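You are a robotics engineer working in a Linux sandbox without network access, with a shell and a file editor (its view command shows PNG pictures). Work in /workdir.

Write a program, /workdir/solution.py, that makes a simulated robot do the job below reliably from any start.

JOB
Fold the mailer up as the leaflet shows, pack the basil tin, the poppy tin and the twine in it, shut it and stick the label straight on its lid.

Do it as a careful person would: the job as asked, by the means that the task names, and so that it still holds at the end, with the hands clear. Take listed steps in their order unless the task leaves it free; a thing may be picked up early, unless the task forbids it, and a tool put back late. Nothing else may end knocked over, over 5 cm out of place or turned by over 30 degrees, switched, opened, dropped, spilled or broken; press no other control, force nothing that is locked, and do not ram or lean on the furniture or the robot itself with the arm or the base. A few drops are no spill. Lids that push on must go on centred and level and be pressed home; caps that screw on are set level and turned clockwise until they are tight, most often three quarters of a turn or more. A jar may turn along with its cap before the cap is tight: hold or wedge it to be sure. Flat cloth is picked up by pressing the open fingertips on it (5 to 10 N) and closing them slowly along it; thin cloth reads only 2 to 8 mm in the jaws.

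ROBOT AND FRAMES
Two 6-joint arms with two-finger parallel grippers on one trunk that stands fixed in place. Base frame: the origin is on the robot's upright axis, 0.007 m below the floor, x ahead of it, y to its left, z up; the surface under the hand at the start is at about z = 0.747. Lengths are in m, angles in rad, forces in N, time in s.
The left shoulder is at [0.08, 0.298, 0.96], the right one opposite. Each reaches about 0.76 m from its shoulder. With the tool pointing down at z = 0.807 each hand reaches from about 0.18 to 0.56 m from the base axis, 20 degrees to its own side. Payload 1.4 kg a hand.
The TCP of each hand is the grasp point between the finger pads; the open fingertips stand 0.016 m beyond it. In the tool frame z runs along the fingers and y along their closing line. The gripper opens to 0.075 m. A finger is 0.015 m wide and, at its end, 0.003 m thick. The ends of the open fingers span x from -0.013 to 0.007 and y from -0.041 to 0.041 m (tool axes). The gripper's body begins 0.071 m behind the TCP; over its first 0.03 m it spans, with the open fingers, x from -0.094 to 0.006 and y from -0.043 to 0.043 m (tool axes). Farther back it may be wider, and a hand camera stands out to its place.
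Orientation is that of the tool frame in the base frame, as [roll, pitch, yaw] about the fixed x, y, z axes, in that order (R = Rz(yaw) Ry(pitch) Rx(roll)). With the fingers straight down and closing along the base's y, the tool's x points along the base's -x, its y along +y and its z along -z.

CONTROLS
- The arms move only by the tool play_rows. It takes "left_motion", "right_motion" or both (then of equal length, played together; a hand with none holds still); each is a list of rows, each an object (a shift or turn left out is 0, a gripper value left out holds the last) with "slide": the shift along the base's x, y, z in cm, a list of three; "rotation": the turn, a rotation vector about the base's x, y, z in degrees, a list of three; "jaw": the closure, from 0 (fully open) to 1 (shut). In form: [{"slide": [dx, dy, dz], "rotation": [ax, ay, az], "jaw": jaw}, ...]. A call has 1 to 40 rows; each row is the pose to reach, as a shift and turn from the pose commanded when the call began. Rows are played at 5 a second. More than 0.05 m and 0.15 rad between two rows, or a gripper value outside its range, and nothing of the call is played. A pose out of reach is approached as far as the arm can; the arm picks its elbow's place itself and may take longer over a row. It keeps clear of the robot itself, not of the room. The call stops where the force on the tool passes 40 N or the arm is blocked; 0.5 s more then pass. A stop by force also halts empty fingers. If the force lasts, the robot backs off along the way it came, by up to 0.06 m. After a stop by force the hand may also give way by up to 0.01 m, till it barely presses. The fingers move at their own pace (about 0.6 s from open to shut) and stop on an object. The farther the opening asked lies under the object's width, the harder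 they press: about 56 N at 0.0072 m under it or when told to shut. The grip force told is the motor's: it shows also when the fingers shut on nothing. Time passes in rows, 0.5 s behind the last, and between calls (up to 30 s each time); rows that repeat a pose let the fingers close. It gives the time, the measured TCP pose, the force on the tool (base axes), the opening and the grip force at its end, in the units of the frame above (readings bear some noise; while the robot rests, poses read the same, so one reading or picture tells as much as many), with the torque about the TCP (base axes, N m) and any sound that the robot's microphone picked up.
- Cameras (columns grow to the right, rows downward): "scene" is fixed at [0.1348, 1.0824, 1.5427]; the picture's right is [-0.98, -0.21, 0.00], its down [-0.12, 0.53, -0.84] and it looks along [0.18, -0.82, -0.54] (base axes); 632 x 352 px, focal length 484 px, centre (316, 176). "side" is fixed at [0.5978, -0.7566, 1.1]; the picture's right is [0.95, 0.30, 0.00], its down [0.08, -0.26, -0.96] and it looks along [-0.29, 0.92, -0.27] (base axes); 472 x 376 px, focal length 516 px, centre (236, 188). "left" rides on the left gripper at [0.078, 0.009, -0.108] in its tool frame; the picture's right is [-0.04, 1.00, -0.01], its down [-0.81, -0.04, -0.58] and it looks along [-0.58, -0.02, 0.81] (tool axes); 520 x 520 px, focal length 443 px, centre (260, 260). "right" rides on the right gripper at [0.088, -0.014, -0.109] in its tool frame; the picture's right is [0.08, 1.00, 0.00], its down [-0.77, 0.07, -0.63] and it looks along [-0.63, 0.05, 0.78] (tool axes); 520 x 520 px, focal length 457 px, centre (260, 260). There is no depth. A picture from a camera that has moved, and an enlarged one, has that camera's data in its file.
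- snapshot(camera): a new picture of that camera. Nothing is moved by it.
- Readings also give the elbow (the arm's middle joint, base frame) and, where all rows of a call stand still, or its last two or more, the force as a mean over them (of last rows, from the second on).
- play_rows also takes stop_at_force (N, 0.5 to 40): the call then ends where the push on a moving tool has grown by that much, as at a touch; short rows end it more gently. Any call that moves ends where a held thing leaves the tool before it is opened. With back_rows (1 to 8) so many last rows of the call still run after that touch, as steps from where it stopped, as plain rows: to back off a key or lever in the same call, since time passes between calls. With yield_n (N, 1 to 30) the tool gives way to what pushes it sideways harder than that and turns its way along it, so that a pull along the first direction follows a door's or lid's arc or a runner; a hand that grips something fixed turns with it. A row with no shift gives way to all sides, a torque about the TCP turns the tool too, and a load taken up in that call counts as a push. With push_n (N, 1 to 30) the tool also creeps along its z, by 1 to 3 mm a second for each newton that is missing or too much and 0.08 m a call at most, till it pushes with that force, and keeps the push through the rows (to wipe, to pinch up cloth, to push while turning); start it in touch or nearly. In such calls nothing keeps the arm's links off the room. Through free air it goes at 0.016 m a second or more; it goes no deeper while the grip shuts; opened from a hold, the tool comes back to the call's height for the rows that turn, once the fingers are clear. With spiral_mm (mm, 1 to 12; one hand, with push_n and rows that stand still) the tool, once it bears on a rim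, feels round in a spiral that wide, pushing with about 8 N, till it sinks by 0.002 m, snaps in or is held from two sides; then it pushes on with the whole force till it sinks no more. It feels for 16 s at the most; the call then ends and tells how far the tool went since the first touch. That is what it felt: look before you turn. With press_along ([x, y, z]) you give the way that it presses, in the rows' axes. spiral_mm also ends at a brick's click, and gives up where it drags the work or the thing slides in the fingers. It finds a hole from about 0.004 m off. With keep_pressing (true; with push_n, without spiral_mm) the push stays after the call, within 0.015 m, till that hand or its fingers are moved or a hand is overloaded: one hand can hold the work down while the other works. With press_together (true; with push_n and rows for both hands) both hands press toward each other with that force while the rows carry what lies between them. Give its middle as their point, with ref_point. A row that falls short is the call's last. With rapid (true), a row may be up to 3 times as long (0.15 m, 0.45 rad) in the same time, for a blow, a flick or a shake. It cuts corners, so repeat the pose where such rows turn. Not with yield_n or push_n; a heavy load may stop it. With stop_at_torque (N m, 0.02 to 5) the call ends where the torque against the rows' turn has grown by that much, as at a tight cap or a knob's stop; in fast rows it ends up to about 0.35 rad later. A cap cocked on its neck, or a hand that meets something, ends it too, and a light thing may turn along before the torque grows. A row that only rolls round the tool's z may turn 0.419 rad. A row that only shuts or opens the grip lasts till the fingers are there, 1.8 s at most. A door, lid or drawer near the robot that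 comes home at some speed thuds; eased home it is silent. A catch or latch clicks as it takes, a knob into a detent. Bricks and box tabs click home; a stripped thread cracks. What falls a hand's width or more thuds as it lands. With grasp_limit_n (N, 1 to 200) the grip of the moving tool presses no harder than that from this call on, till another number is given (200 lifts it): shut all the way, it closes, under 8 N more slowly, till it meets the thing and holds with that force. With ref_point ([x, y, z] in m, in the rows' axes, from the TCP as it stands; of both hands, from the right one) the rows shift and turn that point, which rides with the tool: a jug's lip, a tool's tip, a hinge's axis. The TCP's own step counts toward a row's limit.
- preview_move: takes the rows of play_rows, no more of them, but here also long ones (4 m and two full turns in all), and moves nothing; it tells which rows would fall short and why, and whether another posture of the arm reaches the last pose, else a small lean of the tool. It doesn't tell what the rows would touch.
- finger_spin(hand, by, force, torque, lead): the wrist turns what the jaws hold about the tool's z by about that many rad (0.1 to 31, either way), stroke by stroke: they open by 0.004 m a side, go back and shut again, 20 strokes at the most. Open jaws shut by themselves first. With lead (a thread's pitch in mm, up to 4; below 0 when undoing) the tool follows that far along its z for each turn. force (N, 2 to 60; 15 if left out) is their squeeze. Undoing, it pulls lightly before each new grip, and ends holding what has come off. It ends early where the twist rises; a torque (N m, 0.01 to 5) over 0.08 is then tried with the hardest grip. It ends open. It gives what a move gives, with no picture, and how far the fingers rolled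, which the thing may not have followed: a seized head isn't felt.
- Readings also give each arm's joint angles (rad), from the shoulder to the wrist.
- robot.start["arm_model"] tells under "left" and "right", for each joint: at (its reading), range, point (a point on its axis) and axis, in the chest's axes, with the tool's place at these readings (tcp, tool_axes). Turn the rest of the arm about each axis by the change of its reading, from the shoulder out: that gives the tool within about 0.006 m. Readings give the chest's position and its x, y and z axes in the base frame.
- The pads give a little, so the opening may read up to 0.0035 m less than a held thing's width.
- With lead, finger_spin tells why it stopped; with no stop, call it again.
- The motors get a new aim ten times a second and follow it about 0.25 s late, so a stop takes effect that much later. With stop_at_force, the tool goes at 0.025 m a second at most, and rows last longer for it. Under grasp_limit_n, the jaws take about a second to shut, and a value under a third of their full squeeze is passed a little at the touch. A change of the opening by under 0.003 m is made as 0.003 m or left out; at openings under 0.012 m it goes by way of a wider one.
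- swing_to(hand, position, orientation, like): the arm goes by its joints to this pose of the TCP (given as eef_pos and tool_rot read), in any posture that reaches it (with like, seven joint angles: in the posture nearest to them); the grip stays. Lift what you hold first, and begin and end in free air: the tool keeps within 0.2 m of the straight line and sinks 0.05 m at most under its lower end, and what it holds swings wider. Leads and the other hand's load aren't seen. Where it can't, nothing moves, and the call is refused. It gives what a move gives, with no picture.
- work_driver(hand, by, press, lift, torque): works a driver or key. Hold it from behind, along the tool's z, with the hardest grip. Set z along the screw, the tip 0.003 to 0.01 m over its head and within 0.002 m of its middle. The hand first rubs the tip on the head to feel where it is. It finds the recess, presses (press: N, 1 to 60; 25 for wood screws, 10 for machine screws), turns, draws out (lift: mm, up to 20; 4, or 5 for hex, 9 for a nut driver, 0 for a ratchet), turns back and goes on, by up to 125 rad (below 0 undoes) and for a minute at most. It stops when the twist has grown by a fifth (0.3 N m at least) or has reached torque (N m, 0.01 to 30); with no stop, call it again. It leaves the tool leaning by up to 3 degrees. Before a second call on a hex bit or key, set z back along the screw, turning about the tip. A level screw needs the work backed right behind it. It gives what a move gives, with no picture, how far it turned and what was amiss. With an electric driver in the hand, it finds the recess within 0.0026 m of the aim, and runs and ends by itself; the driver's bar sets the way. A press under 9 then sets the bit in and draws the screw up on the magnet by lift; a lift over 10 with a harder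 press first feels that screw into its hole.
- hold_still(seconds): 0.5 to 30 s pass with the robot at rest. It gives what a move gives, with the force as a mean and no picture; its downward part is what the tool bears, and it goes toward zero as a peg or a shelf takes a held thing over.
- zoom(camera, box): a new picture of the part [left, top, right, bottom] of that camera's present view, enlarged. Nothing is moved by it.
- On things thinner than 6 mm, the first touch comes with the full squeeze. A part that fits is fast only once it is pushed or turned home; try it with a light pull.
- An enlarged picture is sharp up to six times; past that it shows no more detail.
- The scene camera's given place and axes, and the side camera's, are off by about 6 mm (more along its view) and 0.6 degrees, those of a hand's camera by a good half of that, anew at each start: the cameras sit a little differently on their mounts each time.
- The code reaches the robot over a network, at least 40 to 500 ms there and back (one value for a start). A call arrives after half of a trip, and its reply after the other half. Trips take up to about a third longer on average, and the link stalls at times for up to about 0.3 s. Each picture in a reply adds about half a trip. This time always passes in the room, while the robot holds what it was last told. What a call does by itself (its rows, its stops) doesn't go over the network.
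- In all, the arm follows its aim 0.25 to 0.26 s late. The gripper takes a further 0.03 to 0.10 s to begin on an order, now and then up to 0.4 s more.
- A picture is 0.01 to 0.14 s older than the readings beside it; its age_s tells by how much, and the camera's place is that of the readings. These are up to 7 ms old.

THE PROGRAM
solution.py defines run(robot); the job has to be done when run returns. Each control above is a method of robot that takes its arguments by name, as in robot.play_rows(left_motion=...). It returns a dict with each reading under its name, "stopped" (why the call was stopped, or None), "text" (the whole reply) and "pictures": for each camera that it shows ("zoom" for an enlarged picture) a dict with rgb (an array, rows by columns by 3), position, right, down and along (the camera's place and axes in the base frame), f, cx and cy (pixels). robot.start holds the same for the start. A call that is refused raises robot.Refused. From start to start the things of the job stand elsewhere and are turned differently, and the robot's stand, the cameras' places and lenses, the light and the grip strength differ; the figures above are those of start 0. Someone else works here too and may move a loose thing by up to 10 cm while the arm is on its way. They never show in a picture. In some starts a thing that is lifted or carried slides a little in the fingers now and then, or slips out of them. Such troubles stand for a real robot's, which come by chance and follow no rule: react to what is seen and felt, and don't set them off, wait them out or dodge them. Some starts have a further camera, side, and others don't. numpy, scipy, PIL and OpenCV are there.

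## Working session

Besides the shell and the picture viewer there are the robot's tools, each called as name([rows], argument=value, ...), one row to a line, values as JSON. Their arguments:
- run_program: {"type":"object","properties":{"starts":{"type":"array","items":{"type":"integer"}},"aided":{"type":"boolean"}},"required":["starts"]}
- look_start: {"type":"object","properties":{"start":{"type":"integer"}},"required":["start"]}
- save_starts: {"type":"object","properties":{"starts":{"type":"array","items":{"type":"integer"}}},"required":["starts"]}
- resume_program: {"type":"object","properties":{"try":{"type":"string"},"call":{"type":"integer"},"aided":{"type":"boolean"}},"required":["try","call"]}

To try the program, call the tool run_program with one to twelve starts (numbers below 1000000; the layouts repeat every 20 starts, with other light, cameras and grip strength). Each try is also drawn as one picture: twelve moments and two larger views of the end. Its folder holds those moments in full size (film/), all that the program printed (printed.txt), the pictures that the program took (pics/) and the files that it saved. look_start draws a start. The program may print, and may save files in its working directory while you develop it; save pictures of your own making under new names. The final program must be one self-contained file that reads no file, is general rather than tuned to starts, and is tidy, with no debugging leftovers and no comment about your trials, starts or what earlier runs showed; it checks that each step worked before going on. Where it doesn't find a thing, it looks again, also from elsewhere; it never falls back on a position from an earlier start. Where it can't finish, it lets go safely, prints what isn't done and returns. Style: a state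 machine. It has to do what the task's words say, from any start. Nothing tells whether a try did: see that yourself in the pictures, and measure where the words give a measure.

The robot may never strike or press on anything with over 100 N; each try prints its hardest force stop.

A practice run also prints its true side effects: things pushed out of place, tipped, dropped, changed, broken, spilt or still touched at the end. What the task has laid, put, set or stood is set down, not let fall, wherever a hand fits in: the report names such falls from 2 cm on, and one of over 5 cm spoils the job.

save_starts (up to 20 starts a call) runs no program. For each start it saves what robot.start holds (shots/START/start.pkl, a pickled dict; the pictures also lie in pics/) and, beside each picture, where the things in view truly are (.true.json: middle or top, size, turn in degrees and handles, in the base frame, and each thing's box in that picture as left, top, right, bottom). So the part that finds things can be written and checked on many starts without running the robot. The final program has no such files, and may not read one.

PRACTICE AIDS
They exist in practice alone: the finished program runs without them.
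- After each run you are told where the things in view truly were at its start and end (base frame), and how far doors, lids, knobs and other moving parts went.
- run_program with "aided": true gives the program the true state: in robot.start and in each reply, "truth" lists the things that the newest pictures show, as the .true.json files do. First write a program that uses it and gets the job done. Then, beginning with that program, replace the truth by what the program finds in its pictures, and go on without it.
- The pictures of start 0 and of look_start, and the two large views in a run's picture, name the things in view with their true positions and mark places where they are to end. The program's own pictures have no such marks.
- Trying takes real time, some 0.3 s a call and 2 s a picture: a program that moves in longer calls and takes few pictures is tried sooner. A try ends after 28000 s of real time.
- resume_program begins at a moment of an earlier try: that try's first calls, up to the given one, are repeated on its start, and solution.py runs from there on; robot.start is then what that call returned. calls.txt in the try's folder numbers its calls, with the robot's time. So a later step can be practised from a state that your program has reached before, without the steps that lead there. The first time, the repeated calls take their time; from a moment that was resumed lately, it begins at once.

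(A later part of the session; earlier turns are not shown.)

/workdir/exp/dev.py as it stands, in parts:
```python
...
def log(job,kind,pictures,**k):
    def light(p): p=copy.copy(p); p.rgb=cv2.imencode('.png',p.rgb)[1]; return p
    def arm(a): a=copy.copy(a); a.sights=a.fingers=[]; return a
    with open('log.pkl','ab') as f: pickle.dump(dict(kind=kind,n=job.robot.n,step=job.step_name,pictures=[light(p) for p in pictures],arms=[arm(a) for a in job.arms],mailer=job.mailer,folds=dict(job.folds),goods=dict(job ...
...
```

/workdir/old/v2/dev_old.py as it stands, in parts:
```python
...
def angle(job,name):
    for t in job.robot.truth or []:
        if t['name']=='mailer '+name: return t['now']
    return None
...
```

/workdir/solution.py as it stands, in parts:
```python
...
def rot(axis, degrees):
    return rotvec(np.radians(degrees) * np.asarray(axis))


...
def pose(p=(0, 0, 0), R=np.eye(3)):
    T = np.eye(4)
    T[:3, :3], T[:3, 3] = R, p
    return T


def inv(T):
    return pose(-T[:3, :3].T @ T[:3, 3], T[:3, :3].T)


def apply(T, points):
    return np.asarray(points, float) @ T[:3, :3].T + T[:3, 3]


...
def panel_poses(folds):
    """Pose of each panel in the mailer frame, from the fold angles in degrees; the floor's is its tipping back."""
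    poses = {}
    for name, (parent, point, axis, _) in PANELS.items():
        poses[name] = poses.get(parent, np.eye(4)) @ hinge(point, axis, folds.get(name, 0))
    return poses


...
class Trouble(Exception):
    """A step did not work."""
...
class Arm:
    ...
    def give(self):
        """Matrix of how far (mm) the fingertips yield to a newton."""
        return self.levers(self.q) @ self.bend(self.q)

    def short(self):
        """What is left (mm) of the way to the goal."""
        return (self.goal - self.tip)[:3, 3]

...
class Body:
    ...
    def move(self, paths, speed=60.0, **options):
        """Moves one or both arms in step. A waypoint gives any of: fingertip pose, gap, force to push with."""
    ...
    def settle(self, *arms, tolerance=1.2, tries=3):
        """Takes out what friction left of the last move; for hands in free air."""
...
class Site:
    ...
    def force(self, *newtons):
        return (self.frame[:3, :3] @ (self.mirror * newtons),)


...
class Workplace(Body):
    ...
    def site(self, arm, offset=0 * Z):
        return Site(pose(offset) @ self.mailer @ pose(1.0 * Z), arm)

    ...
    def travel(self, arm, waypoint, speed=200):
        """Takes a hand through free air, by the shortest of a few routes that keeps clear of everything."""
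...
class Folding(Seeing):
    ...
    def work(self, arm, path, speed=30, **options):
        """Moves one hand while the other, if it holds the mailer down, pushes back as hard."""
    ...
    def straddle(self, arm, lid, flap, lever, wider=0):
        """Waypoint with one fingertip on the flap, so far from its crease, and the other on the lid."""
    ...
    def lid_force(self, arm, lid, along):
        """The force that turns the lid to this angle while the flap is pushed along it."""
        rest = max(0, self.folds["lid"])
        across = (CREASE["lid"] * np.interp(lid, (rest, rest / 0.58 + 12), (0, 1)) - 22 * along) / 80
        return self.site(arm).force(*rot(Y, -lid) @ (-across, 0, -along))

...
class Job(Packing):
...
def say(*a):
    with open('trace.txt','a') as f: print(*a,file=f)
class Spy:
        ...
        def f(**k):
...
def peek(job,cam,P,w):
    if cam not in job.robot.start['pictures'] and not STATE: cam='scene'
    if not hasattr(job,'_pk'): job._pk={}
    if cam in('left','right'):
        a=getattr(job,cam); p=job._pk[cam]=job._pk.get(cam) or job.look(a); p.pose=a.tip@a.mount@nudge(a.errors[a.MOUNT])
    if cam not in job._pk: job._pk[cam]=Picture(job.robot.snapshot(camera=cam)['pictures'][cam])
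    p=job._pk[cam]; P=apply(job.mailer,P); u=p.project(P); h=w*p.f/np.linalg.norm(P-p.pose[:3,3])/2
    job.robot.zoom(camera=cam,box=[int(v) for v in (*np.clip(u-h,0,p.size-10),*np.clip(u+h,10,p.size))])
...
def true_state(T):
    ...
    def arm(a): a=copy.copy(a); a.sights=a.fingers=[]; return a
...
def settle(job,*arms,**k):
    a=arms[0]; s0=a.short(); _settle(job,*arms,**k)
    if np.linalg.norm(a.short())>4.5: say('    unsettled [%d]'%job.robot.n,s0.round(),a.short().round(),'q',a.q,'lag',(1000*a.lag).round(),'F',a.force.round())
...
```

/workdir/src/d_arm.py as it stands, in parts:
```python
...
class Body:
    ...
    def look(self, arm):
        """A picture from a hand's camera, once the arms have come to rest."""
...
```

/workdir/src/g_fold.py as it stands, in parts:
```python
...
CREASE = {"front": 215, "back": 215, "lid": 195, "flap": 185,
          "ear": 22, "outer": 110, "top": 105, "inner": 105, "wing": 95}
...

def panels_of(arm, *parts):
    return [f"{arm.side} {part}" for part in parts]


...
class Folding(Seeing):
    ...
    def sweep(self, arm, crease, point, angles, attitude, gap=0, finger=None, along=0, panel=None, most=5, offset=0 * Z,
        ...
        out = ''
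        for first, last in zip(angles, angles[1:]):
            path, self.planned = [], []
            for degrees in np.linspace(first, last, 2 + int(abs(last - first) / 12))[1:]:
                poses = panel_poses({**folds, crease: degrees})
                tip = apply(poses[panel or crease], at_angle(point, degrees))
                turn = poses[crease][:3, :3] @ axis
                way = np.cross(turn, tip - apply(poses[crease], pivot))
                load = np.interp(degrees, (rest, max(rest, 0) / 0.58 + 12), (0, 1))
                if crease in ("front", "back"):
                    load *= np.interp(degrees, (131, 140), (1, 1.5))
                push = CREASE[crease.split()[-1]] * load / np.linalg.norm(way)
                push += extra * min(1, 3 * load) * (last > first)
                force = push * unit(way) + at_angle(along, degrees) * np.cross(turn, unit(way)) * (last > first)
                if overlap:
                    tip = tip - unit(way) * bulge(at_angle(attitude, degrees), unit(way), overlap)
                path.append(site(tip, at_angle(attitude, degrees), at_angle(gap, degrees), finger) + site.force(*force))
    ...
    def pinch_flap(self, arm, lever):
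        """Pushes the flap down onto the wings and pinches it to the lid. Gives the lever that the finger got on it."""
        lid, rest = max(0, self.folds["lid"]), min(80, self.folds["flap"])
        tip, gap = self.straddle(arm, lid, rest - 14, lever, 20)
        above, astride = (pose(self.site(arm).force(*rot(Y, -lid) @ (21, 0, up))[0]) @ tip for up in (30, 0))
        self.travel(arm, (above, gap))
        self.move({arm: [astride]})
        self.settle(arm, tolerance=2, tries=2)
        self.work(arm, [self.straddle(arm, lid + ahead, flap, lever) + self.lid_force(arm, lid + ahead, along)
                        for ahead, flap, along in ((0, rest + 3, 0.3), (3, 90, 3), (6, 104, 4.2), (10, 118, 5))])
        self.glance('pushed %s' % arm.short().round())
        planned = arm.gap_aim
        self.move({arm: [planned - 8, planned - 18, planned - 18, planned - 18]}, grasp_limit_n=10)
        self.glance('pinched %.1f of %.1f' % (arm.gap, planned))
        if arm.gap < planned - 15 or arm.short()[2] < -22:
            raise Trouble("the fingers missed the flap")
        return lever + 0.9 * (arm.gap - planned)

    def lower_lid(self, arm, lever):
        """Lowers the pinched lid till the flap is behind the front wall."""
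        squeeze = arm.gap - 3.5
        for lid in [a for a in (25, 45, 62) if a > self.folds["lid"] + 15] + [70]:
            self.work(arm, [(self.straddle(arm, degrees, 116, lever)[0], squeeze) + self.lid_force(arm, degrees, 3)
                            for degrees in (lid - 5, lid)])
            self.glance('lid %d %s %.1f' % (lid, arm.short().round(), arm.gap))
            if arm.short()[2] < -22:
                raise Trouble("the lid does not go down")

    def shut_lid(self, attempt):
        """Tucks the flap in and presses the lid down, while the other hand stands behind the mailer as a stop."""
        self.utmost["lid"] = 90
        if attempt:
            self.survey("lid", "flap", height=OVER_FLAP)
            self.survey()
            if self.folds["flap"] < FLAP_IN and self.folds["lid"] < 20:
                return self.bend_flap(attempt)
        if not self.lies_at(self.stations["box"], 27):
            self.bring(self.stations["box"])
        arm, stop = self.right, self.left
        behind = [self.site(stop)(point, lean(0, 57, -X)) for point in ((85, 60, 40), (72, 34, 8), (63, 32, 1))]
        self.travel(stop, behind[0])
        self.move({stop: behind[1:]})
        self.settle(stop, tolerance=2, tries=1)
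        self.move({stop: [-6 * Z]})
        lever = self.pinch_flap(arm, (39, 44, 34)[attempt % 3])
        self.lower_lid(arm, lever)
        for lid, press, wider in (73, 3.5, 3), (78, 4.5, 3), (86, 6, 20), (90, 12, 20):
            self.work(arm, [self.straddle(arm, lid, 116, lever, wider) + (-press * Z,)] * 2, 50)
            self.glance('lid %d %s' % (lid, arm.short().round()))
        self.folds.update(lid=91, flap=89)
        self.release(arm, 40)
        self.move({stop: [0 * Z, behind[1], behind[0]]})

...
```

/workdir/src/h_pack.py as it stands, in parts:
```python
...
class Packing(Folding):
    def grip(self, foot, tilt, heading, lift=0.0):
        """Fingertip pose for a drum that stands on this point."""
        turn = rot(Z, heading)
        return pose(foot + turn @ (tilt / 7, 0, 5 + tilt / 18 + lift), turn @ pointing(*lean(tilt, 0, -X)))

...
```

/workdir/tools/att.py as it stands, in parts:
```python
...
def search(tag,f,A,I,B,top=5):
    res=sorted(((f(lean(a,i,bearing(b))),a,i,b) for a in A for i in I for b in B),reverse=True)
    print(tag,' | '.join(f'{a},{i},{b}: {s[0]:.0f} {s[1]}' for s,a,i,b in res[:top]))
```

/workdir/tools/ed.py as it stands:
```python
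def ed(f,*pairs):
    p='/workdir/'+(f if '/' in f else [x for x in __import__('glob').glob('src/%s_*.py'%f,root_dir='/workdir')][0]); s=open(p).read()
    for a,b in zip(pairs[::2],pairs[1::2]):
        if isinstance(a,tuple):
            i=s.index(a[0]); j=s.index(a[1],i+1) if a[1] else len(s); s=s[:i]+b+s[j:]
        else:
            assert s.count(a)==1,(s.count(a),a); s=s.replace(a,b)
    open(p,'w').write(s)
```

```bash
cd /workdir; diff old/v9/g_fold.py src/g_fold.py; cat src/a_kin.py | sed -n 60,152p
```

```text
12c12
< EAR_IN, FLAP_IN = 68, 35
---
> EAR_IN, FLAP_IN = 68, 48
305c305,306
<         x, lift, leaning, upright = (0, 72, 78, 91) if self.folds[holder.side + " outer"] < 45 else (-22, 58, 87, 88)
---
>         first = self.folds[holder.side + " outer"] < 45
>         x, z, lift, leaning, upright = (0, 9, 72, 78, 91) if first else (-22, 14, 60, 87, 88)
307c308
<         self.move({arm: [site((x, 240, 4), attitude(0)), site((x, 192, 4), attitude(0))],
---
>         self.move({arm: [site((x, 240, z), attitude(0)), site((x, 192, z), attitude(0))],
419c420
<                    lambda a: max(0, 36 * np.sin(np.radians(a)) + a / 11), -X, most=2)
---
>                    lambda a: max(0, 36 * np.sin(np.radians(a)) + a / 11), -X, -0.7 * (arm is self.right), most=2)
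436,437c437
<         site, lever = self.site(arm), (38, 33, 41)[attempt % 3]
< 
---
>         """Lays the shut fingers along the back of the flap and turns them with it."""
439c439,442
<             return [rot(Y, np.interp(degrees, (0, 100), (-5, 22))) @ way for way in lean(0, 40, Y)]
---
>             return [rot(Y, -np.clip(degrees, 0, 62)) @ way for way in LID_FORK]
> 
>         def point(degrees):
>             return np.interp(degrees, (55, 85), (245, 251)) - (0, 6, -3)[attempt % 3], 25, -3
442,446c445,450
<         start = self.spot(arm, "flap", (213 + lever, 25, -16))
<         self.move({arm: [site(start + 35 * Z, attitude(0)), site(start, attitude(0))]}, 100)
<         self.sweep(arm, "flap", (213 + lever, 25, -3), (-15, 18, 32, 48, 65, 85, 105), attitude,
<                    ramp((0, 60, 105), (0, 45, 52)), -X, along=ramp((40, 90), (-1, 1)), most=4,
<                    offset=site.force(-7, 0, 0)[0])
---
>         site, start = self.site(arm), self.spot(arm, "flap", (245, 25, -26))
>         self.move({arm: [site(start + 45 * Z, attitude(0)), site(start, attitude(0))]}, 100)
>         self.sweep(arm, "flap", point, (-15, 18, 50, 80, 100, 115, 122, 124, 75), attitude, overlap=15, most=3,
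>                    offset=site.force(-4, 0, 0)[0])
>         self.work(arm, [(0 * Z, arm.goal @ pose(-60 * Z))], 60)
>         self.folds["flap"] = 60
448c452
<     def straddle(self, arm, lid, flap, lever, wider=0, y=-15):
---
>     def straddle(self, arm, lid, flap, lever, wider=0):
451,453c455,458
<         front = self.spot(arm, "flap", (213 + lever, y, -3), lid=lid, flap=flap)
<         gap = (self.spot(arm, "lid", (213, y, -3), lid=lid) - front) @ rot(Y, -lid) @ X / np.cos(np.radians(slant))
<         attitude = [rot(Y, np.interp(lid, (10, 70, 78), (22, -38, -8))) @ way for way in lean(0, 40, Y)]
---
>         front = self.spot(arm, "flap", (213 + lever, -10, -3), lid=lid, flap=flap)
>         gap = (self.spot(arm, "lid", (213, -10, -3), lid=lid) - front) @ rot(Y, -lid) @ X / np.cos(np.radians(slant))
>         tilt, inward = np.interp(lid, (10, 70, 78), (22, -38, -8)), np.interp(lid, (10, 45), (54, 40))
>         attitude = [rot(Y, tilt) @ way for way in lean(0, inward, Y)]
545,547d549
<         tip, gap = self.straddle(right, 0, 50, 35, 10, 25)
<         self.move({right: [self.straddle(right, 0, 85, 35, 4, 25) + (-1 * Z,), (tip, gap, 0 * Z), pose(35 * Z) @ tip]})
<         self.folds["flap"] = 62
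    """Small pose from a shift (mm) and a rotation vector (rad)."""
    return pose(v[:3], rotvec(v[3:6]))


def hinge(point, axis, degrees):
    R = rot(axis, degrees)
    return pose(point - R @ point, R)


def blend(A, B, t):
    turn = rot_log(A[:3, :3].T @ B[:3, :3])
    return pose(A[:3, 3] + t * (B[:3, 3] - A[:3, 3]), A[:3, :3] @ rotvec(t * turn))


def apart(A, B):
    """Distance (mm) and angle (rad) between two poses."""
    return np.linalg.norm(A[:3, 3] - B[:3, 3]), np.linalg.norm(rot_log(A[:3, :3].T @ B[:3, :3]))


# -------------------------------------------------------------- kinematics

class Chain:
    """Kinematics of one arm. Joints: yaw, shoulder, elbow, wrist pitch, wrist swing, roll."""

    OFFSET, UPPER, FORE, CRANK, WRIST = 20.0, 264.0, 252.24, 0.2402, 74.0
    TCP = vec(44.0, 0.0, 166.3)
    MASSES = vec(0, 1.47, 0.98, 0.47, 0.4, 0.7)
    USED = [0, 1, 3, 4, 5, 6]
    ZERO = vec(0, 0, 0, 0, np.pi / 2, 0)

    def __init__(self, model, chest):
        mirror = np.sign(model["axis"][0][2])
        self.signs = vec(mirror, 1, 1, 1, mirror, mirror)
        self.base = 1000 * (vec(*model["point"][0][:2], model["point"][1][2]) + chest)
        ends = np.array([self.joints(end) for end in np.array(model["range"]).T])
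        self.low, self.high = ends.min(0), ends.max(0)
        self.low[2] = self.CRANK + 0.24

    def joints(self, reading):
        return (np.asarray(reading)[self.USED] - self.ZERO) * self.signs

    def frames(self, q):
        """Tool pose, and a point on each joint's axis with that axis."""
        heading = rotvec(q[0] * Z)
        out, across = heading[:, 0], heading[:, 1]

        def link(length, angle):
            return length * (np.sin(angle) * out + np.cos(angle) * Z)

        shoulder = self.base + self.OFFSET * out
        elbow = shoulder + link(self.UPPER, q[1])
        wrist = elbow + link(self.FORE, q[1] + q[2] - self.CRANK)
        centre = wrist + link(self.WRIST, q[1:4].sum())
        pitched = heading @ rotvec(q[1:4].sum() * Y)
        R = pitched @ rotvec(q[4] * X) @ rotvec(q[5] * Z)
        points = np.array([self.base, shoulder, elbow, wrist, centre, centre])
        axes = np.array([Z, across, across, across, pitched[:, 0], R[:, 2]])
        return pose(centre + R @ self.TCP, R), points, axes

    def forward(self, q):
        return self.frames(q)[0]

    def jacobian(self, q):
        T, points, axes = self.frames(q)
        return np.vstack([np.cross(axes, T[:3, 3] - points).T, axes.T])

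    def load(self, q):
        """Rough torque (N m) that the arm's own weight puts on each joint."""
        T, points, axes = self.frames(q)
        centres = np.vstack([points[0], (points[1:4] + points[2:5]) / 2, points[4], points[4] + 80 * T[:3, 2]])
        levers = np.einsum("jk,jkc->jc", np.triu(np.tile(self.MASSES, (6, 1))), centres - points[:, None])
        return np.sum(np.cross(levers, -0.00981 * Z) * axes, 1)

    def inverse(self, T):
        """Elbow-up joint angles of a tool pose; too far out, the elbow comes out straight, beyond its stop."""
        centre = T[:3, 3] - T[:3, :3] @ self.TCP - self.base
        yaw = np.arctan2(centre[1], centre[0])
        R = rotvec(-yaw * Z) @ T[:3, :3]
        pitch = np.arctan2(R[0, 2], R[2, 2]) % (2 * np.pi)
        swing, roll = -np.arcsin(np.clip(R[1, 2], -1, 1)), np.arctan2(R[1, 0], R[1, 1])
        out = np.hypot(*centre[:2]) - self.OFFSET - self.WRIST * np.sin(pitch)
        up = centre[2] - self.WRIST * np.cos(pitch)
        cosine = np.clip((out ** 2 + up ** 2 - self.UPPER ** 2 - self.FORE ** 2) / (2 * self.UPPER * self.FORE), -1, 1)
        bend = np.arccos(cosine)
        shoulder = np.arctan2(out, up) - np.arctan2(self.FORE * np.sin(bend), self.UPPER + self.FORE * cosine)
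        elbow = bend + self.CRANK
        return vec(yaw, shoulder, elbow, pitch - shoulder - elbow, swing, roll)

    def margin(self, q):
        """How far (rad) the nearest joint stays from its stop."""
        return min((q - self.low).min(), (self.high - q).min())
```

```bash
cd /workdir; ./show 099_start236 SHUT HOME 150 | tail -62; grep -h -A12 "^SHUT #1" runs/09[2-8]_*/trace.txt runs/08[5-9]_*/trace.txt | grep "SHUT\|pinched\|lid 70\|HOME\|!!" | cut -c1-120 | head -40
```

```text
SHUT #0 call 668 t 1364
 unsettled [676] [-2. 1. -4.] [ -1. -5. -35.]
 pinched 28.6 of 45.9 [679] d [-34 -2 0] 1.3 L=11 B=91 Fl=61 RW=94 LW=103 LI=88 LO=90 RT=81
!! Trouble in shutting the lid: the fingers missed the flap
 fit [690] 0.87 moved -34 -2 1.8 L=9 |
 fit [692] 0.87 moved 0 -0 -0.1 |
SHUT #1 call 692 t 1415
 fit [697] 0.95 moved -1 -1 0.3 |
 fit [702] 0.92 moved -1 0 -0.0 |
 right travel spare 2 ends 74 -1
 left travel spare 0 ends 74 -1
 dragged [array([-15., -8., 1.]), array([-13., 12., 4.])]
 fit [712] 0.96 moved 46 0 -1.5 |
 fit [714] 0.96 moved -0 -0 0.0 |
 right travel spare 2 ends 95 -11
 left travel spare 2 ends 95 -1
 dragged [array([20., -5., 7.]), array([14., 11., 12.])]
 fit [724] 0.93 moved 38 -32 -9.1 | Fl=60/48
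 fit [726] 0.93 moved -0 -0 0.0 | Fl=60/48
 right travel spare 1 ends 66 -1
 left travel spare 1 ends 137 -3
 dragged [array([10., -7., 9.]), array([12., 6., 13.])]
 fit [736] 0.92 moved 21 23 -2.3 | Fl=60/49
 fit [738] 0.91 moved 0 0 -0.0 | Fl=60/49
 right travel spare 2 ends 96 -2
 left travel spare 2 ends 70 -2
 dragged [array([ 7., 0., -3.]), array([16., 17., 16.])]
 fit [748] 0.96 moved 39 1 5.2 |
 fit [750] 0.96 moved -0 0 0.0 |
 unsettled [759] [ 1. -2. -2.] [ -5. -1. -17.]
 pinched 32.5 of 51.5 [762] d [-38 -2 0] 0.4 L=14
!! Trouble in shutting the lid: the fingers missed the flap
 fit [773] 0.88 moved -48 -5 -2.3 |
 fit [775] 0.88 moved -0 -0 0.0 |
SHUT #2 call 775 t 1565
 fit [780] 0.92 moved 1 -1 0.0 |
 fit [785] 0.95 moved -1 1 -0.0 |
 unsettled [793] [ 0. -3. -5.] [-2. -0. 5.]
 pinched 25.5 of 40.4 [796] d [2 1 0] 0.3 Fl=116 L=34 LFE=90 F=89
 lid 70 [14. 0. 8.] 21.8 [803] d [2 1 0] 0.3 Fl=80 L=79
 fit [814] 0.97 moved -0 -6 1.6 L=51 Fl=54 |
SHUT #3 call 814 t 1628
 fit [819] 0.95 moved -0 -0 -0.0 |
 fit [824] 0.97 moved 0 1 0.0 |
 pinched 34.8 of 45.2 [835] d [3 1 0] 0.9 Fl=84 F=91
 lid 70 [14. 1. 2.] 31.2 [840] d [3 1 0] 0.7 
 fit [851] 0.96 moved 1 -4 1.4 |
SHUT #4 call 851 t 1685
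 fit [856] 0.95 moved 0 -1 -0.1 |
 fit [861] 0.97 moved 0 1 0.1 |
 pinched 42.9 of 50.2 [871] d [2 4 0] 1.3 Fl=86 L=76
 lid 70 [15. -7. -3.] 39.0 [876] d [4 8 0] 0.7 
 fit [887] 0.96 moved 5 1 2.1 |
SHUT #5 call 887 t 1744
 fit [892] 0.95 moved -0 0 -0.0 |
 fit [897] 0.96 moved -0 0 -0.0 |
 pinched 22.9 of 40.1 [908] d [3 4 0] 1.5 Fl=74 B=90 L=82
!! Trouble in shutting the lid: the fingers missed the flap
 fit [918] 0.95 moved 17 -2 3.5 Fl=65 |
!! Not done: shutting the lid; pressing the lid home; sticking the label on; pressing the label down
 end [924] d [-1 2 0] 0.4 Fl=65 L=53
SHUT #1 call 768 t 1606
  pinched 46.0 of 50.5 [779] d [-4  3  0] -0.4  Fl=55 L=-1
!! Trouble in shutting the lid: the fingers missed the flap
SHUT #2 call 790 t 1662
  pinched 35.0 of 40.4 [801] d [-4  2  0] -0.3  Fl=116 L=11
  lid 70 [5. 3. 4.] 32.8 [809] d [4 3 0] 1.0  Fl=104 L=78
HOME #0 call 820 t 1720
SHUT #1 call 692 t 1594
  pinched 34.2 of 51.6 [712] d [-48  -2   0] 7.5  
!! Trouble in shutting the lid: the fingers missed the flap
SHUT #2 call 728 t 1679
SHUT #1 call 651 t 1321
SHUT #2 call 673 t 1365
!! Trouble in shutting the lid: the lid does not go down
SHUT #3 call 702 t 1431
SHUT #1 call 728 t 1426
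  pinched 34.6 of 51.1 [740] d [-1  0  0] -0.0  
  !! the fingers missed the flap
  pinched 48.3 of 51.1 [749] d [-3  0  0] 0.3 tilt[1] Fl=106
```

```bash
cd /workdir; cat > exp/push.py <<'EOF'
def where(job,tag):
    peek(job,'scene',(0,0,100),400); M,f=true_state(job.robot.truth); arm=job.right
    T=inv(job.tie@M@panel_poses({**job.folds,**f})['flap'])@arm.tip
    tips=sorted((apply(T,(0,s*arm.gap/2,0))-(213,0,0) for s in(1,-1)),key=lambda p:-p[0])
    say('  ',tag,'B%.0f L%.0f F%.0f'%(f.get('back',0),f['lid'],f['flap']),'finger',tips[0].round(),'short',arm.short().round(),'gap %.1f'%arm.gap,'F',arm.force.round())
def pinch_flap(self, arm, lever):
    lid, rest = max(0, self.folds["lid"]), min(80, self.folds["flap"])
    tip, gap = self.straddle(arm, lid, rest - 14, lever, 20)
    above, astride = (pose(self.site(arm).force(*rot(Y, -lid) @ (21, 0, up))[0]) @ tip for up in (30, 0))
    self.travel(arm, (above, gap))
    self.move({arm: [astride]})
    self.settle(arm, tolerance=2, tries=2)
    where(self,'astride'); say(arm.give(),arm.q)
    for ahead, flap, along in ((0, rest + 3, 0.3), (1.5,76,1.6), (3, 90, 3), (6, 104, 4.2), (10, 118, 5)):
        self.work(arm, [self.straddle(arm, lid + ahead, flap, lever) + self.lid_force(arm, lid + ahead, along)])
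        where(self,'%d %d'%(lid+ahead,flap))
    planned = arm.gap_aim
    self.move({arm: [planned - 8, planned - 18, planned - 18, planned - 18]}, grasp_limit_n=10)
    where(self,'pinched of %.1f'%planned)
    if arm.gap < planned - 15 or arm.short()[2] < -22:
        raise Trouble("the fingers missed the flap")
    return lever + 0.9 * (arm.gap - planned)
Job.pinch_flap=pinch_flap
EOF
cat mk; E=push ./mk "STATE='/workdir/runs/099_start234/state_677_FLAP.pkl'; GLANCE='SHUT (lid 70)'; VIEW=['right',(30,0,170),220]; TRIES={'FLAP':1,'SHUT':2}; STOP='HOME'"; tail -3 solution.py
```

```text
#!/bin/bash
cd /workdir; cat src/*.py exp/dev.py > solution.py; echo "$*" >> solution.py; [ -n "$E" ] && cat exp/$E.py >> solution.py; python3 -m py_compile solution.py; date
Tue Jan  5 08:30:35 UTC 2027
        raise Trouble("the fingers missed the flap")
    return lever + 0.9 * (arm.gap - planned)
Job.pinch_flap=pinch_flap
```

resume_program(try="099_start234", call=677, aided=true)

```text
start 234: the program ran to its end; ended at 1560 s after 128 calls; force stops 0; side effects: none; picture: runs/103_start234/film.png
truly, at the start (base frame, m): mailer middle [0.384, 0.048, 0.733], turned -81.0 degrees; basil tin middle [0.427, 0.345, 0.74], turned -116.0 degrees; mailer inside top [0.388, 0.049, 0.734], turned -81.0 degrees; poppy tin middle [0.471, 0.236, 0.74], turned 139.0 degrees; twine middle [0.628, 0.292, 0.741], turned 84.0 degrees; label middle [0.534, -0.232, 0.806], turned -71.0 degrees; mailer left inner wall middle [0.354, 0.238, 0.733], turned to 0.0 degrees (shut 90.0, open 0.0); mailer front wall middle [0.303, 0.035, 0.733], turned to 0.0 degrees (shut 90.0, open 0.0); mailer left wall top middle [0.358, 0.208, 0.733], turned to 0.0 degrees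 (shut 90.0, open 0.0); mailer left outer wall middle [0.363, 0.178, 0.733], turned to -0.0 degrees (shut 90.0, open 0.0); mailer left front ear middle [0.285, 0.158, 0.733], turned to -0.0 degrees (shut 90.0, open 0.0); mailer right front ear middle [0.324, -0.086, 0.733], turned to -0.0 degrees (shut 90.0, open 0.0); mailer left back ear middle [0.444, 0.183, 0.733], turned to 0.0 degrees (shut 90.0, open 0.0); mailer right outer wall middle [0.404, -0.081, 0.733], turned to -0.0 degrees (shut 90.0, open 0.0); mailer right wall top middle [0.409, -0.112, 0.733], turned to 0.0 degrees (shut 90.0, open 0.0); mailer right inner wall middle [0.413, -0.142, 0.733], turned to 0.0 degrees (shut 90.0, open 0.0)
truly, at the end (base frame, m): mailer middle [0.353, 0.007, 0.733], turned -86.0 degrees; basil tin middle [0.368, -0.045, 0.743], turned -129.0 degrees; twine middle [0.342, 0.006, 0.744], turned 87.0 degrees; label middle [0.534, -0.232, 0.806], turned -71.0 degrees; mailer right wall top middle [0.36, -0.093, 0.788], turned to 83.2 degrees (shut 90.0, open 0.0); mailer left wall top middle [0.347, 0.107, 0.789], turned to 79.9 degrees (shut 90.0, open 0.0); mailer left front ear middle [0.316, 0.105, 0.759], turned to 89.5 degrees (shut 90.0, open 0.0); mailer right lid wing middle [0.36, -0.083, 0.766], turned to 93.6 degrees (shut 90.0, open 0.0); mailer right outer wall middle [0.36, -0.096, 0.761], turned to 89.5 degrees (shut 90.0, open 0.0); mailer right inner wall middle [0.36, -0.089, 0.762], turned to 96.0 degrees (shut 90.0, open 0.0); mailer left outer wall middle [0.347, 0.11, 0.761], turned to 89.6 degrees (shut 90.0, open 0.0); mailer left lid wing middle [0.348, 0.095, 0.766], turned to 102.2 degrees (shut 90.0, open 0.0); mailer left inner wall middle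 [0.347, 0.103, 0.762], turned to 99.2 degrees (shut 90.0, open 0.0); mailer lid middle [0.354, 0.007, 0.786], turned to 91.5 degrees (shut 90.0, open 0.0); mailer front wall middle [0.299, 0.004, 0.76], turned to 89.2 degrees (shut 90.0, open 0.0); mailer tuck flap middle [0.302, 0.004, 0.759], turned to 88.0 degrees (shut 90.0, open 0.0)
truly, parts that move: mailer left inner wall turns from 90 (shut) to 0 (open) degrees: 0 at the start, 0 to 99.3 on the way, 99.2 at the end; mailer front wall turns from 90 (shut) to 0 (open) degrees: 0 at the start, 0 to 89.5 on the way, 89.2 at the end; mailer left wall top turns from 90 (shut) to 0 (open) degrees: 0 at the start, 0 to 79.9 on the way, 79.9 at the end; mailer left outer wall turns from 90 (shut) to 0 (open) degrees: -0 at the start, -0 to 89.6 on the way, 89.6 at the end; mailer left front ear turns from 90 (shut) to 0 (open) degrees: -0 at the start, -0 to 89.5 on the way, 89.5 at the end; mailer right front ear turns from 90 (shut) to 0 (open) degrees: -0 at the start, -0 to 89.5 on the way, 89.5 at the end; mailer left back ear turns from 90 (shut) to 0 (open) degrees: 0 at the start, 0 to 89.5 on the way, 89.5 at the end; mailer right outer wall turns from 90 (shut) to 0 (open) degrees: -0 at the start, -0 to 89.5 on the way, 89.5 at the end
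Trouble in shutting the lid: the fingers missed the flap
FLAP SHUT2 HOME
```

```bash
cd /workdir; cat runs/103_start234/trace.txt | cut -c1-170; ls runs/103_start234/pics | head -40
```

```text
FLAP #0 call 677 t 0
    lid gap 2.5
  fit [687] 0.94 moved 7 -2 -0.1  | err 1.7 0.7 0.3 
    left wing 45:2.9/-2 90:2.3/1 135:2.6/2
    wing gap 5.8
    flap 18:5.8/-7 50:4.9/-7 80:4.0/3 100:4.2/10 115:5.4/5 122:6.3/4 124:7.2/1 75:0.9/1
  fit [714] 0.96 moved 10 2 0.1 Fl=58 LW=102 | err 3.4 1.3 0.3 
  fit [719] 0.97 moved -0 -0 0.0  | err 2.8 1.0 0.3 
SHUT #0 call 719 t 1437
    unsettled [722] [ 2. -2. -0.] [-4.  2. -4.] q [-0.2  1.   1.6  0.1  1.  -0.4] lag [ -8. -30.  -9. -27. -21. -13.] F [ 0.  0. -2.]
   astride B90 L-1 F58 finger [ 36.  14. -22.] short [ 0. -2.  2.] gap 51.5 F [-6. -1. -1.]
[[ 5.8 -0.6 -0.3]
 [-0.6  3.9  1.8]
 [-0.3  1.8  5.3]] [ 0.4  1.   0.8  1.2 -1.  -0.7]
   0 60 B90 L3 F58 finger [ 28.   9. -10.] short [-2.  2.  1.] gap 38.5 F [6. 1. 0.]
   2 76 B91 L7 F62 finger [19. 10. -9.] short [-6.  2. -2.] gap 43.6 F [5. 1. 1.]
   3 90 B91 L13 F64 finger [ 6. 11. -9.] short [-9.  0. -6.] gap 46.4 F [5. 0. 4.]
   6 104 B91 L14 F59 finger [-3. 11. -2.] short [-11.   1. -12.] gap 46.4 F [5. 0. 3.]
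   10 118 B91 L9 F58 finger [-18.   6.  14.] short [-9.  9. -2.] gap 46.4 F [ 2. -0.  3.]
   pinched of 46.0 B91 L6 F58 finger [-24.   5.  19.] short [-8.  9.  2.] gap 28.4 F [1. 0. 2.]
!! Trouble in shutting the lid: the fingers missed the flap
  fit [751] 0.92 moved -41 -2 3.3 L=7 | err 2.3 1.3 0.0 
  fit [753] 0.92 moved -0 0 -0.0  | err 2.2 1.4 0.0 
SHUT #1 call 753 t 1492
  fit [758] 0.96 moved 1 -0 0.1  | err 3.1 1.0 0.1 
  fit [763] 0.94 moved 0 -1 -0.1  | err 3.2 0.1 0.1 
    unsettled [771] [2. 1. 2.] [-5. -1.  0.] q [ 0.5  0.7  1.2  1.  -1.  -0.8] lag [ -5. -41.  -6. -14.  12.  19.] F [ 0.  1. -2.]
   astride B91 L6 F58 finger [ 35.  11. -27.] short [-5. -1.  0.] gap 55.1 F [ 0.  1. -2.]
[[ 5.9 -0.2 -0.2]
 [-0.2  3.5  1.8]
 [-0.2  1.8  4.8]] [ 0.5  0.7  1.2  1.  -1.  -0.8]
   7 61 B91 L8 F59 finger [34.  8. -9.] short [-4.  3. -2.] gap 46.1 F [5. 1. 0.]
   8 76 B91 L11 F72 finger [ 28.   9. -10.] short [-5.  1. -4.] gap 52.2 F [4. 1. 3.]
   10 90 B91 L14 F93 finger [26.  9. -8.] short [-3.  1. -2.] gap 55.1 F [-1. -1.  5.]
   13 104 B91 L18 F105 finger [25.  9. -6.] short [-2.  1. -4.] gap 55.4 F [ 3. -0.  3.]
   17 118 B91 L21 F117 finger [29. 10. -4.] short [ 2.  0. -5.] gap 52.6 F [2. 0. 6.]
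   pinched of 51.0 B91 L19 F117 finger [33. 10. -4.] short [ 1.  0. -5.] gap 46.4 F [2. 1. 5.]
  [788] ['stopped in row 3 (right hand): the held thing left the tool']
  lid 70 [ 1. -0. -0.] 43.2 [794] d [2 0 0] 0.5  Fl=116 L=76 B=90 F=90 LI=99 LW=102 LO=90 RW=94 LFE=90
  fit [805] 0.96 moved -3 -3 0.9 L=93 Fl=83 | err 1.9 1.1 -0.0 
HOME #0 call 805 t 1560
741_right.json
741_right.png
750_left.json
750_left.png
751_right.json
751_right.png
778_left.json
778_left.png
779_right.json
779_right.png
783_left.json
783_left.png
784_right.json
784_right.png
793_zoom.json
793_zoom.png
795_zoom.json
795_zoom.png
797_zoom.json
797_zoom.png
799_zoom.json
799_zoom.png
801_zoom.json
801_zoom.png
803_zoom.json
803_zoom.png
805_zoom.json
805_zoom.png
815_left.json
815_left.png
816_right.json
816_right.png
817_left.json
817_left.png
818_right.json
818_right.png
822_left.json
822_left.png
823_right.json
823_right.png
```

```bash
cd /workdir; cat > /tmp/e.py <<'EOF'
exec(open('tools/ed.py').read())
ed('g','''                        for ahead, flap, along in ((0, rest + 3, 0.3), (3, 90, 3), (6, 104, 4.2), (10, 118, 5))])''',
'''                        for ahead, flap, along in ((1.5, rest, 0), (5, rest / 2 + 45, 1.5), (6.5, 90, 3), (8, 104, 4.2),
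                                                   (10, 118, 5))])''',
'''        if arm.gap < planned - 15 or arm.short()[2] < -22:
            raise Trouble("the fingers missed the flap")''',
'''        if arm.gap < max(32, planned - 16) or abs(arm.short()[2]) > 20:
            self.move({arm: [(planned, 0 * Z), pose(60 * Z) @ arm.goal]})
            raise Trouble("the fingers missed the flap")''',
'(39, 44, 34)[attempt % 3]','(39, 42, 37)[attempt % 3]')
EOF
python3 /tmp/e.py; python3 - <<'EOF'
s=open('/workdir/exp/push.py').read()
s=s.replace("((0, rest + 3, 0.3), (1.5,76,1.6), (3, 90, 3), (6, 104, 4.2), (10, 118, 5))","((1.5, rest, 0), (5, rest / 2 + 45, 1.5), (6.5, 90, 3), (8, 104, 4.2), (10, 118, 5))")
s=s.replace("""    if arm.gap < planned - 15 or arm.short()[2] < -22:
""","""    if arm.gap < max(32, planned - 16) or abs(arm.short()[2]) > 20:
        self.move({arm: [(planned, 0 * Z), pose(60 * Z) @ arm.goal]})
""")
open('/workdir/exp/push.py','w').write(s)
EOF
E=push ./mk "STATE='/workdir/runs/099_start234/state_677_FLAP.pkl'; GLANCE='SHUT (lid 70)'; VIEW=['right',(30,0,170),220]; TRIES={'FLAP':1,'SHUT':2}; STOP='HOME'"; grep -h "fit.*err" runs/099_*/trace.txt | grep -B0 "Fl=[56]" | sed 's/.*| err//' | cut -c1-20 | tr '\n' ';'
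```

```text
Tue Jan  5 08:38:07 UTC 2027
 4.7 0.6 0.3 ;--; 2.5 0.1 0.1 ;--; 2.5 0.4 0.1 ;--; 3.5 -0.2 -0.0 LT=81;--; 2.9 -0.5 0.0 ;--; 2.4 -1.7 -0.0 LT=82;--; 1.7 -1.5 -0.2 Fl=60; 1.6 -1.5 -0.2 Fl=60; 1.8 -1.2 0.0 Fl=60/; 1.8 -1.2 -0.0 Fl=60;--; 1.8 -2.1 -0.2 LT=82;--; 0.7 -1.9 -0.4 LT=82;--; 2.0 -1.6 0.4 LT=82/;--; 2.8 -0.4 0.0 ;--; 4.1 0.1 0.0 ;--; 2.2 -2.5 -0.2 ;--; 3.0 -1.4 -0.0 ;
```

resume_program(try="099_start234", call=677, aided=true)

```text
start 234: the program ran to its end; ended at 1565 s after 116 calls; force stops 0; side effects: none; picture: runs/104_start234/film.png
truly, at the start (base frame, m): mailer middle [0.384, 0.048, 0.733], turned -81.0 degrees; basil tin middle [0.427, 0.345, 0.74], turned -116.0 degrees; mailer inside top [0.388, 0.049, 0.734], turned -81.0 degrees; poppy tin middle [0.471, 0.236, 0.74], turned 139.0 degrees; twine middle [0.628, 0.292, 0.741], turned 84.0 degrees; label middle [0.534, -0.232, 0.806], turned -71.0 degrees; mailer left inner wall middle [0.354, 0.238, 0.733], turned to 0.0 degrees (shut 90.0, open 0.0); mailer front wall middle [0.303, 0.035, 0.733], turned to 0.0 degrees (shut 90.0, open 0.0); mailer left wall top middle [0.358, 0.208, 0.733], turned to 0.0 degrees (shut 90.0, open 0.0); mailer left outer wall middle [0.363, 0.178, 0.733], turned to -0.0 degrees (shut 90.0, open 0.0); mailer left front ear middle [0.285, 0.158, 0.733], turned to -0.0 degrees (shut 90.0, open 0.0); mailer right front ear middle [0.324, -0.086, 0.733], turned to -0.0 degrees (shut 90.0, open 0.0); mailer left back ear middle [0.444, 0.183, 0.733], turned to 0.0 degrees (shut 90.0, open 0.0); mailer right outer wall middle [0.404, -0.081, 0.733], turned to -0.0 degrees (shut 90.0, open 0.0); mailer right wall top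 middle [0.409, -0.112, 0.733], turned to 0.0 degrees (shut 90.0, open 0.0); mailer right inner wall middle [0.413, -0.142, 0.733], turned to 0.0 degrees (shut 90.0, open 0.0)
truly, at the end (base frame, m): mailer middle [0.385, 0.018, 0.733], turned -93.0 degrees; basil tin middle [0.391, -0.036, 0.743], turned -136.0 degrees; mailer inside top [0.389, 0.018, 0.734], turned -93.0 degrees; poppy tin middle [0.401, 0.061, 0.743], turned -132.0 degrees; twine middle [0.371, 0.018, 0.744], turned 81.0 degrees; label middle [0.534, -0.232, 0.806], turned -71.0 degrees; mailer right lid wing middle [0.414, -0.075, 0.841], turned to 93.6 degrees (shut 90.0, open 0.0); mailer left lid wing middle [0.424, 0.105, 0.841], turned to 97.7 degrees (shut 90.0, open 0.0); mailer right wall top middle [0.379, -0.082, 0.788], turned to 83.2 degrees (shut 90.0, open 0.0); mailer left wall top middle [0.391, 0.118, 0.789], turned to 79.9 degrees (shut 90.0, open 0.0); mailer tuck flap middle [0.415, 0.016, 0.895], turned to 84.1 degrees (shut 90.0, open 0.0); mailer right outer wall middle [0.379, -0.086, 0.761], turned to 89.5 degrees (shut 90.0, open 0.0); mailer right inner wall middle [0.379, -0.078, 0.762], turned to 96.0 degrees (shut 90.0, open 0.0); mailer left outer wall middle [0.391, 0.121, 0.761], turned to 89.6 degrees (shut 90.0, open 0.0); mailer left inner wall middle [0.39, 0.114, 0.762], turned to 99.2 degrees (shut 90.0, open 0.0); mailer right back ear middle [0.41, -0.084, 0.759], turned to 89.5 degrees (shut 90.0, open 0.0)
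truly, parts that move: mailer left inner wall turns from 90 (shut) to 0 (open) degrees: 0 at the start, 0 to 99.3 on the way, 99.2 at the end; mailer front wall turns from 90 (shut) to 0 (open) degrees: 0 at the start, 0 to 89.5 on the way, 89.5 at the end; mailer left wall top turns from 90 (shut) to 0 (open) degrees: 0 at the start, 0 to 79.9 on the way, 79.9 at the end; mailer left outer wall turns from 90 (shut) to 0 (open) degrees: -0 at the start, -0 to 89.6 on the way, 89.6 at the end; mailer left front ear turns from 90 (shut) to 0 (open) degrees: -0 at the start, -0 to -0 on the way, -0 at the end; mailer right front ear turns from 90 (shut) to 0 (open) degrees: -0 at the start, -0 to 89.5 on the way, 89.5 at the end; mailer left back ear turns from 90 (shut) to 0 (open) degrees: 0 at the start, 0 to 89.5 on the way, 89.5 at the end; mailer right outer wall turns from 90 (shut) to 0 (open) degrees: -0 at the start, -0 to 89.5 on the way, 89.5 at the end
Trouble in shutting the lid: the fingers missed the flap
Trouble in shutting the lid: the fingers missed the flap
FLAP SHUT3
```

```bash
cd /workdir; cat runs/104_start234/trace.txt | grep -v "^ *\[" | cut -c1-150; ls runs/104_start234/pics | grep png | tr '\n' ' '
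```

```text
FLAP #0 call 677 t 0
    lid gap 2.5
  fit [687] 0.94 moved 7 -2 -0.1  | err 1.7 0.7 0.3 
    left wing 45:2.9/-4 90:2.0/1 135:2.6/2
    wing gap 6.1
    flap 18:5.8/-7 50:4.9/-7 80:4.0/4 100:4.2/10 115:5.4/6 122:6.5/4 124:7.3/2 75:0.9/0
  fit [714] 0.96 moved 10 3 -0.5 Fl=58 LW=98 | err 3.1 1.5 0.2 
  fit [719] 0.95 moved -0 -0 -0.0  | err 3.0 1.1 0.2 
SHUT #0 call 719 t 1438
    left travel spare -0 ends 77 20
   astride B90 L-1 F58 finger [ 35.  11. -22.] short [-1.  0.  2.] gap 49.0 F [ 5.  1. -0.]
   2 57 B90 L2 F58 finger [ 34.  11. -10.] short [-0.  0. -2.] gap 37.4 F [ 6. -0.  1.]
   5 73 B91 L7 F72 finger [30. 11. -9.] short [ 1.  0. -2.] gap 44.6 F [6. 1. 1.]
   7 90 B91 L9 F89 finger [28. 11. -8.] short [ 1.  1. -4.] gap 47.5 F [ 5. -1.  3.]
   8 104 B91 L13 F113 finger [25. 11. -5.] short [ 4. -0.  3.] gap 47.5 F [ 1. -1.  5.]
   10 118 B91 L11 F125 finger [36. 10. -5.] short [5. 1. 5.] gap 47.5 F [ 1. -0.  6.]
   pinched of 46.0 B91 L6 F152 finger [39. 11. -2.] short [-4.  2. 11.] gap 28.1 F [-0. -1.  7.]
!! Trouble in shutting the lid: the fingers missed the flap
  fit [751] 0.93 moved -4 2 -1.3  | err 2.9 1.0 0.1 Fl=58/81
SHUT #1 call 751 t 1496
  fit [756] 0.96 moved 0 0 -0.1 Fl=80 | err 3.0 1.2 -0.0 
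  fit [761] 0.96 moved 0 0 0.1  | err 3.0 1.2 0.1 
   astride B90 L-0 F81 finger [ 34.  11. -24.] short [-2.  0. -0.] gap 64.1 F [ 1. -1.  1.]
   1 80 B90 L2 F84 finger [ 39.  11. -10.] short [ 2.  0. -2.] gap 48.2 F [ 5.  0. -0.]
   5 85 B90 L4 F95 finger [40.  9. -9.] short [1. 2. 2.] gap 51.1 F [6. 0. 0.]
   6 90 B90 L4 F103 finger [40.  8. -8.] short [-1.  3.  3.] gap 51.1 F [4. 1. 2.]
   8 104 B91 L5 F122 finger [45.  8. -4.] short [-1.  4. 12.] gap 51.5 F [ 0. -1.  3.]
   10 118 B91 L3 F128 finger [46.  8. -3.] short [-3.  5.  5.] gap 47.5 F [ 1. -2.  9.]
   pinched of 49.1 B91 L3 F149 finger [42.  7. -3.] short [-6.  5.  8.] gap 31.0 F [ 2. -2.  8.]
!! Trouble in shutting the lid: the fingers missed the flap
  fit [793] 0.95 moved -7 1 -0.7  | err 3.0 1.1 0.1 
SHUT #2 call 793 t 1564
741_right.png 750_left.png 751_right.png 778_left.png 779_right.png 783_left.png 784_right.png 792_zoom.png 794_zoom.png 796_zoom.png 798_zoom.png 800_zoom.png 802_zoom.png 804_zoom.png 815_left.png 816_right.png 820_left.png 821_right.png 826_left.png 827_right.png 835_zoom.png 837_zoom.png 839_zoom.png 841_zoom.png 843_zoom.png 845_zoom.png 847_zoom.png 858_left.png 859_right.png 
```

```bash
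cd /workdir; cat > /tmp/e.py <<'EOF'
exec(open('tools/ed.py').read())
ed('g',('    def pinch_flap(self, arm, lever):','    def lower_lid('),
'''    def pinch_flap(self, arm, lever):
        """Pushes the flap down and pinches it to the lid. Gives the lever that the finger got on it."""
        lid, rest = max(0, self.folds["lid"]), min(88, self.folds["flap"])
        tip, gap = self.straddle(arm, lid, rest - 14, lever, 16)
        above, astride = (pose(self.site(arm).force(*rot(Y, -lid) @ (19, 0, up))[0]) @ tip for up in (30, 0))
        self.travel(arm, (above, gap))
        self.move({arm: [astride]})
        self.settle(arm, tolerance=2, tries=2)
        path = []
        for flap in np.linspace(rest, 118, 5):
            # The lid gives way under the push, and the finger has to go along.
            tipped = lid + np.interp(strain(rest, flap), (0, 0.3, 1), (1.5, 5, 10)) * min(1, (100 - rest) / 41)
            path.append(self.straddle(arm, tipped, flap, lever) + self.lid_force(arm, tipped, 5 * strain(rest, flap)))
        self.work(arm, path)
        self.glance('pushed %s' % arm.short().round())
        planned = arm.gap_aim
        self.move({arm: [planned - 9] * 4}, grasp_limit_n=10)
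        self.glance('pinched %.1f of %.1f %.1f N %s' % (arm.gap, planned, self.robot.grip['right'], arm.short().round()))
        if arm.gap > planned + 4 or np.linalg.norm(arm.short()) > 20:
            self.move({arm: [(planned + 10, 0 * Z), pose(60 * Z) @ arm.goal]})
            raise Trouble("the fingers missed the flap")
        return lever + 0.9 * (arm.gap - planned)

''',
'''def panels_of(arm''','''def strain(rest, degrees):
    """The share of its full torque that a crease needs at an angle."""
    return np.interp(degrees, (rest, max(rest, 0) / 0.58 + 12), (0, 1))


def panels_of(arm''',
'load = np.interp(degrees, (rest, max(rest, 0) / 0.58 + 12), (0, 1))','load = strain(rest, degrees)',
'''        rest = max(0, self.folds["lid"])
        across = (CREASE["lid"] * np.interp(lid, (rest, rest / 0.58 + 12), (0, 1)) - 22 * along) / 80''',
'''        across = (CREASE["lid"] * strain(max(0, self.folds["lid"]), lid) - 22 * along) / 80''',
'(-15, 18, 50, 80, 100, 115, 122, 124, 75)','(-15, 18, 50, 80, 100, 118, 135, 150, 158, 160, 95)',
'''attitude, overlap=15, most=3,
                   offset''','''attitude, overlap=15,
                   most=3, offset''',
'''        self.work(arm, [(0 * Z, arm.goal @ pose(-60 * Z))], 60)
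        self.folds["flap"] = 60''','''        self.work(arm, [(0 * Z, arm.goal @ pose(-60 * Z))], 60)
        self.folds["flap"] = 82''',
'(39, 42, 37)[attempt % 3]','(39, 41, 36)[attempt % 3]')
EOF
python3 /tmp/e.py; grep -n "strain" src/*.py | grep -v strained; cat > exp/push.py <<'EOF'
def where(job,tag):
    peek(job,'scene',(0,0,100),400); M,f=true_state(job.robot.truth); arm=job.right
    if M is None: return say('  ',tag,f)
    T=inv(job.tie@M@panel_poses({**job.folds,**f})['flap'])@arm.tip
    tips=sorted((apply(T,(0,s*arm.gap/2,0))-(213,0,0) for s in(1,-1)),key=lambda p:p[2])
    say('  ',tag,'B%.0f L%.0f F%.0f'%(f.get('back',0),f.get('lid',-99),f.get('flap',-99)),'finger',tips[0].round(),'d',(inv(job.mailer)@job.tie@M)[:2,3].round())
def glance(job,tag):
    if re.search(GLANCE,job.step_name+' '+tag):
        where(job,tag)
        if tag.startswith('pinched'): log(job,'pinch',[job.look(a) for a in job.arms],measured=dict(job.measured),fixed=set(job.fixed))
Job.glance=glance
EOF
E=push ./mk "STATE='/workdir/runs/099_start234/state_677_FLAP.pkl'; GLANCE='FLAP flap 1\d\d|SHUT (pu|pi|lid)'; TRIES={'FLAP':1,'SHUT':2}; STOP='HOME'"
```

```text
src/d_arm.py:149:        free, strain = q + way * (self.drag(q) + self.PLAY) + self.bias, self.bend(q) @ push
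src/d_arm.py:150:        aims = (free + share * strain for share in np.linspace(1, 0.1, 19 * push.any()))
src/d_arm.py:284:                        strain = arm.bend(q) @ (push - push0)
src/d_arm.py:285:                        ways[arm] = np.where(np.abs(strain) > arm.friction, np.sign(strain), ways[arm])
src/g_fold.py:25:def strain(rest, degrees):
src/g_fold.py:109:                load = strain(rest, degrees)
src/g_fold.py:468:        across = (CREASE["lid"] * strain(max(0, self.folds["lid"]), lid) - 22 * along) / 80
src/g_fold.py:482:            tipped = lid + np.interp(strain(rest, flap), (0, 0.3, 1), (1.5, 5, 10)) * min(1, (100 - rest) / 41)
src/g_fold.py:483:            path.append(self.straddle(arm, tipped, flap, lever) + self.lid_force(arm, tipped, 5 * strain(rest, flap)))
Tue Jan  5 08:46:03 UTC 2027solution.py:2521: SyntaxWarning: invalid escape sequence '\d'
  STATE='/workdir/runs/099_start234/state_677_FLAP.pkl'; GLANCE='FLAP flap 1\d\d|SHUT (pu|pi|lid)'; TRIES={'FLAP':1,'SHUT':2}; STOP='HOME'
```

```bash
cd /workdir; sed -i 's/\bstrain(/stress(/g' src/g_fold.py; E=push ./mk "STATE='/workdir/runs/099_start234/state_677_FLAP.pkl'; GLANCE='FLAP flap 1..|SHUT (pu|pi|lid)'; TRIES={'FLAP':1,'SHUT':2}; STOP='HOME'"
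```

```text
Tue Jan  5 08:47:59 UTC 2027
```

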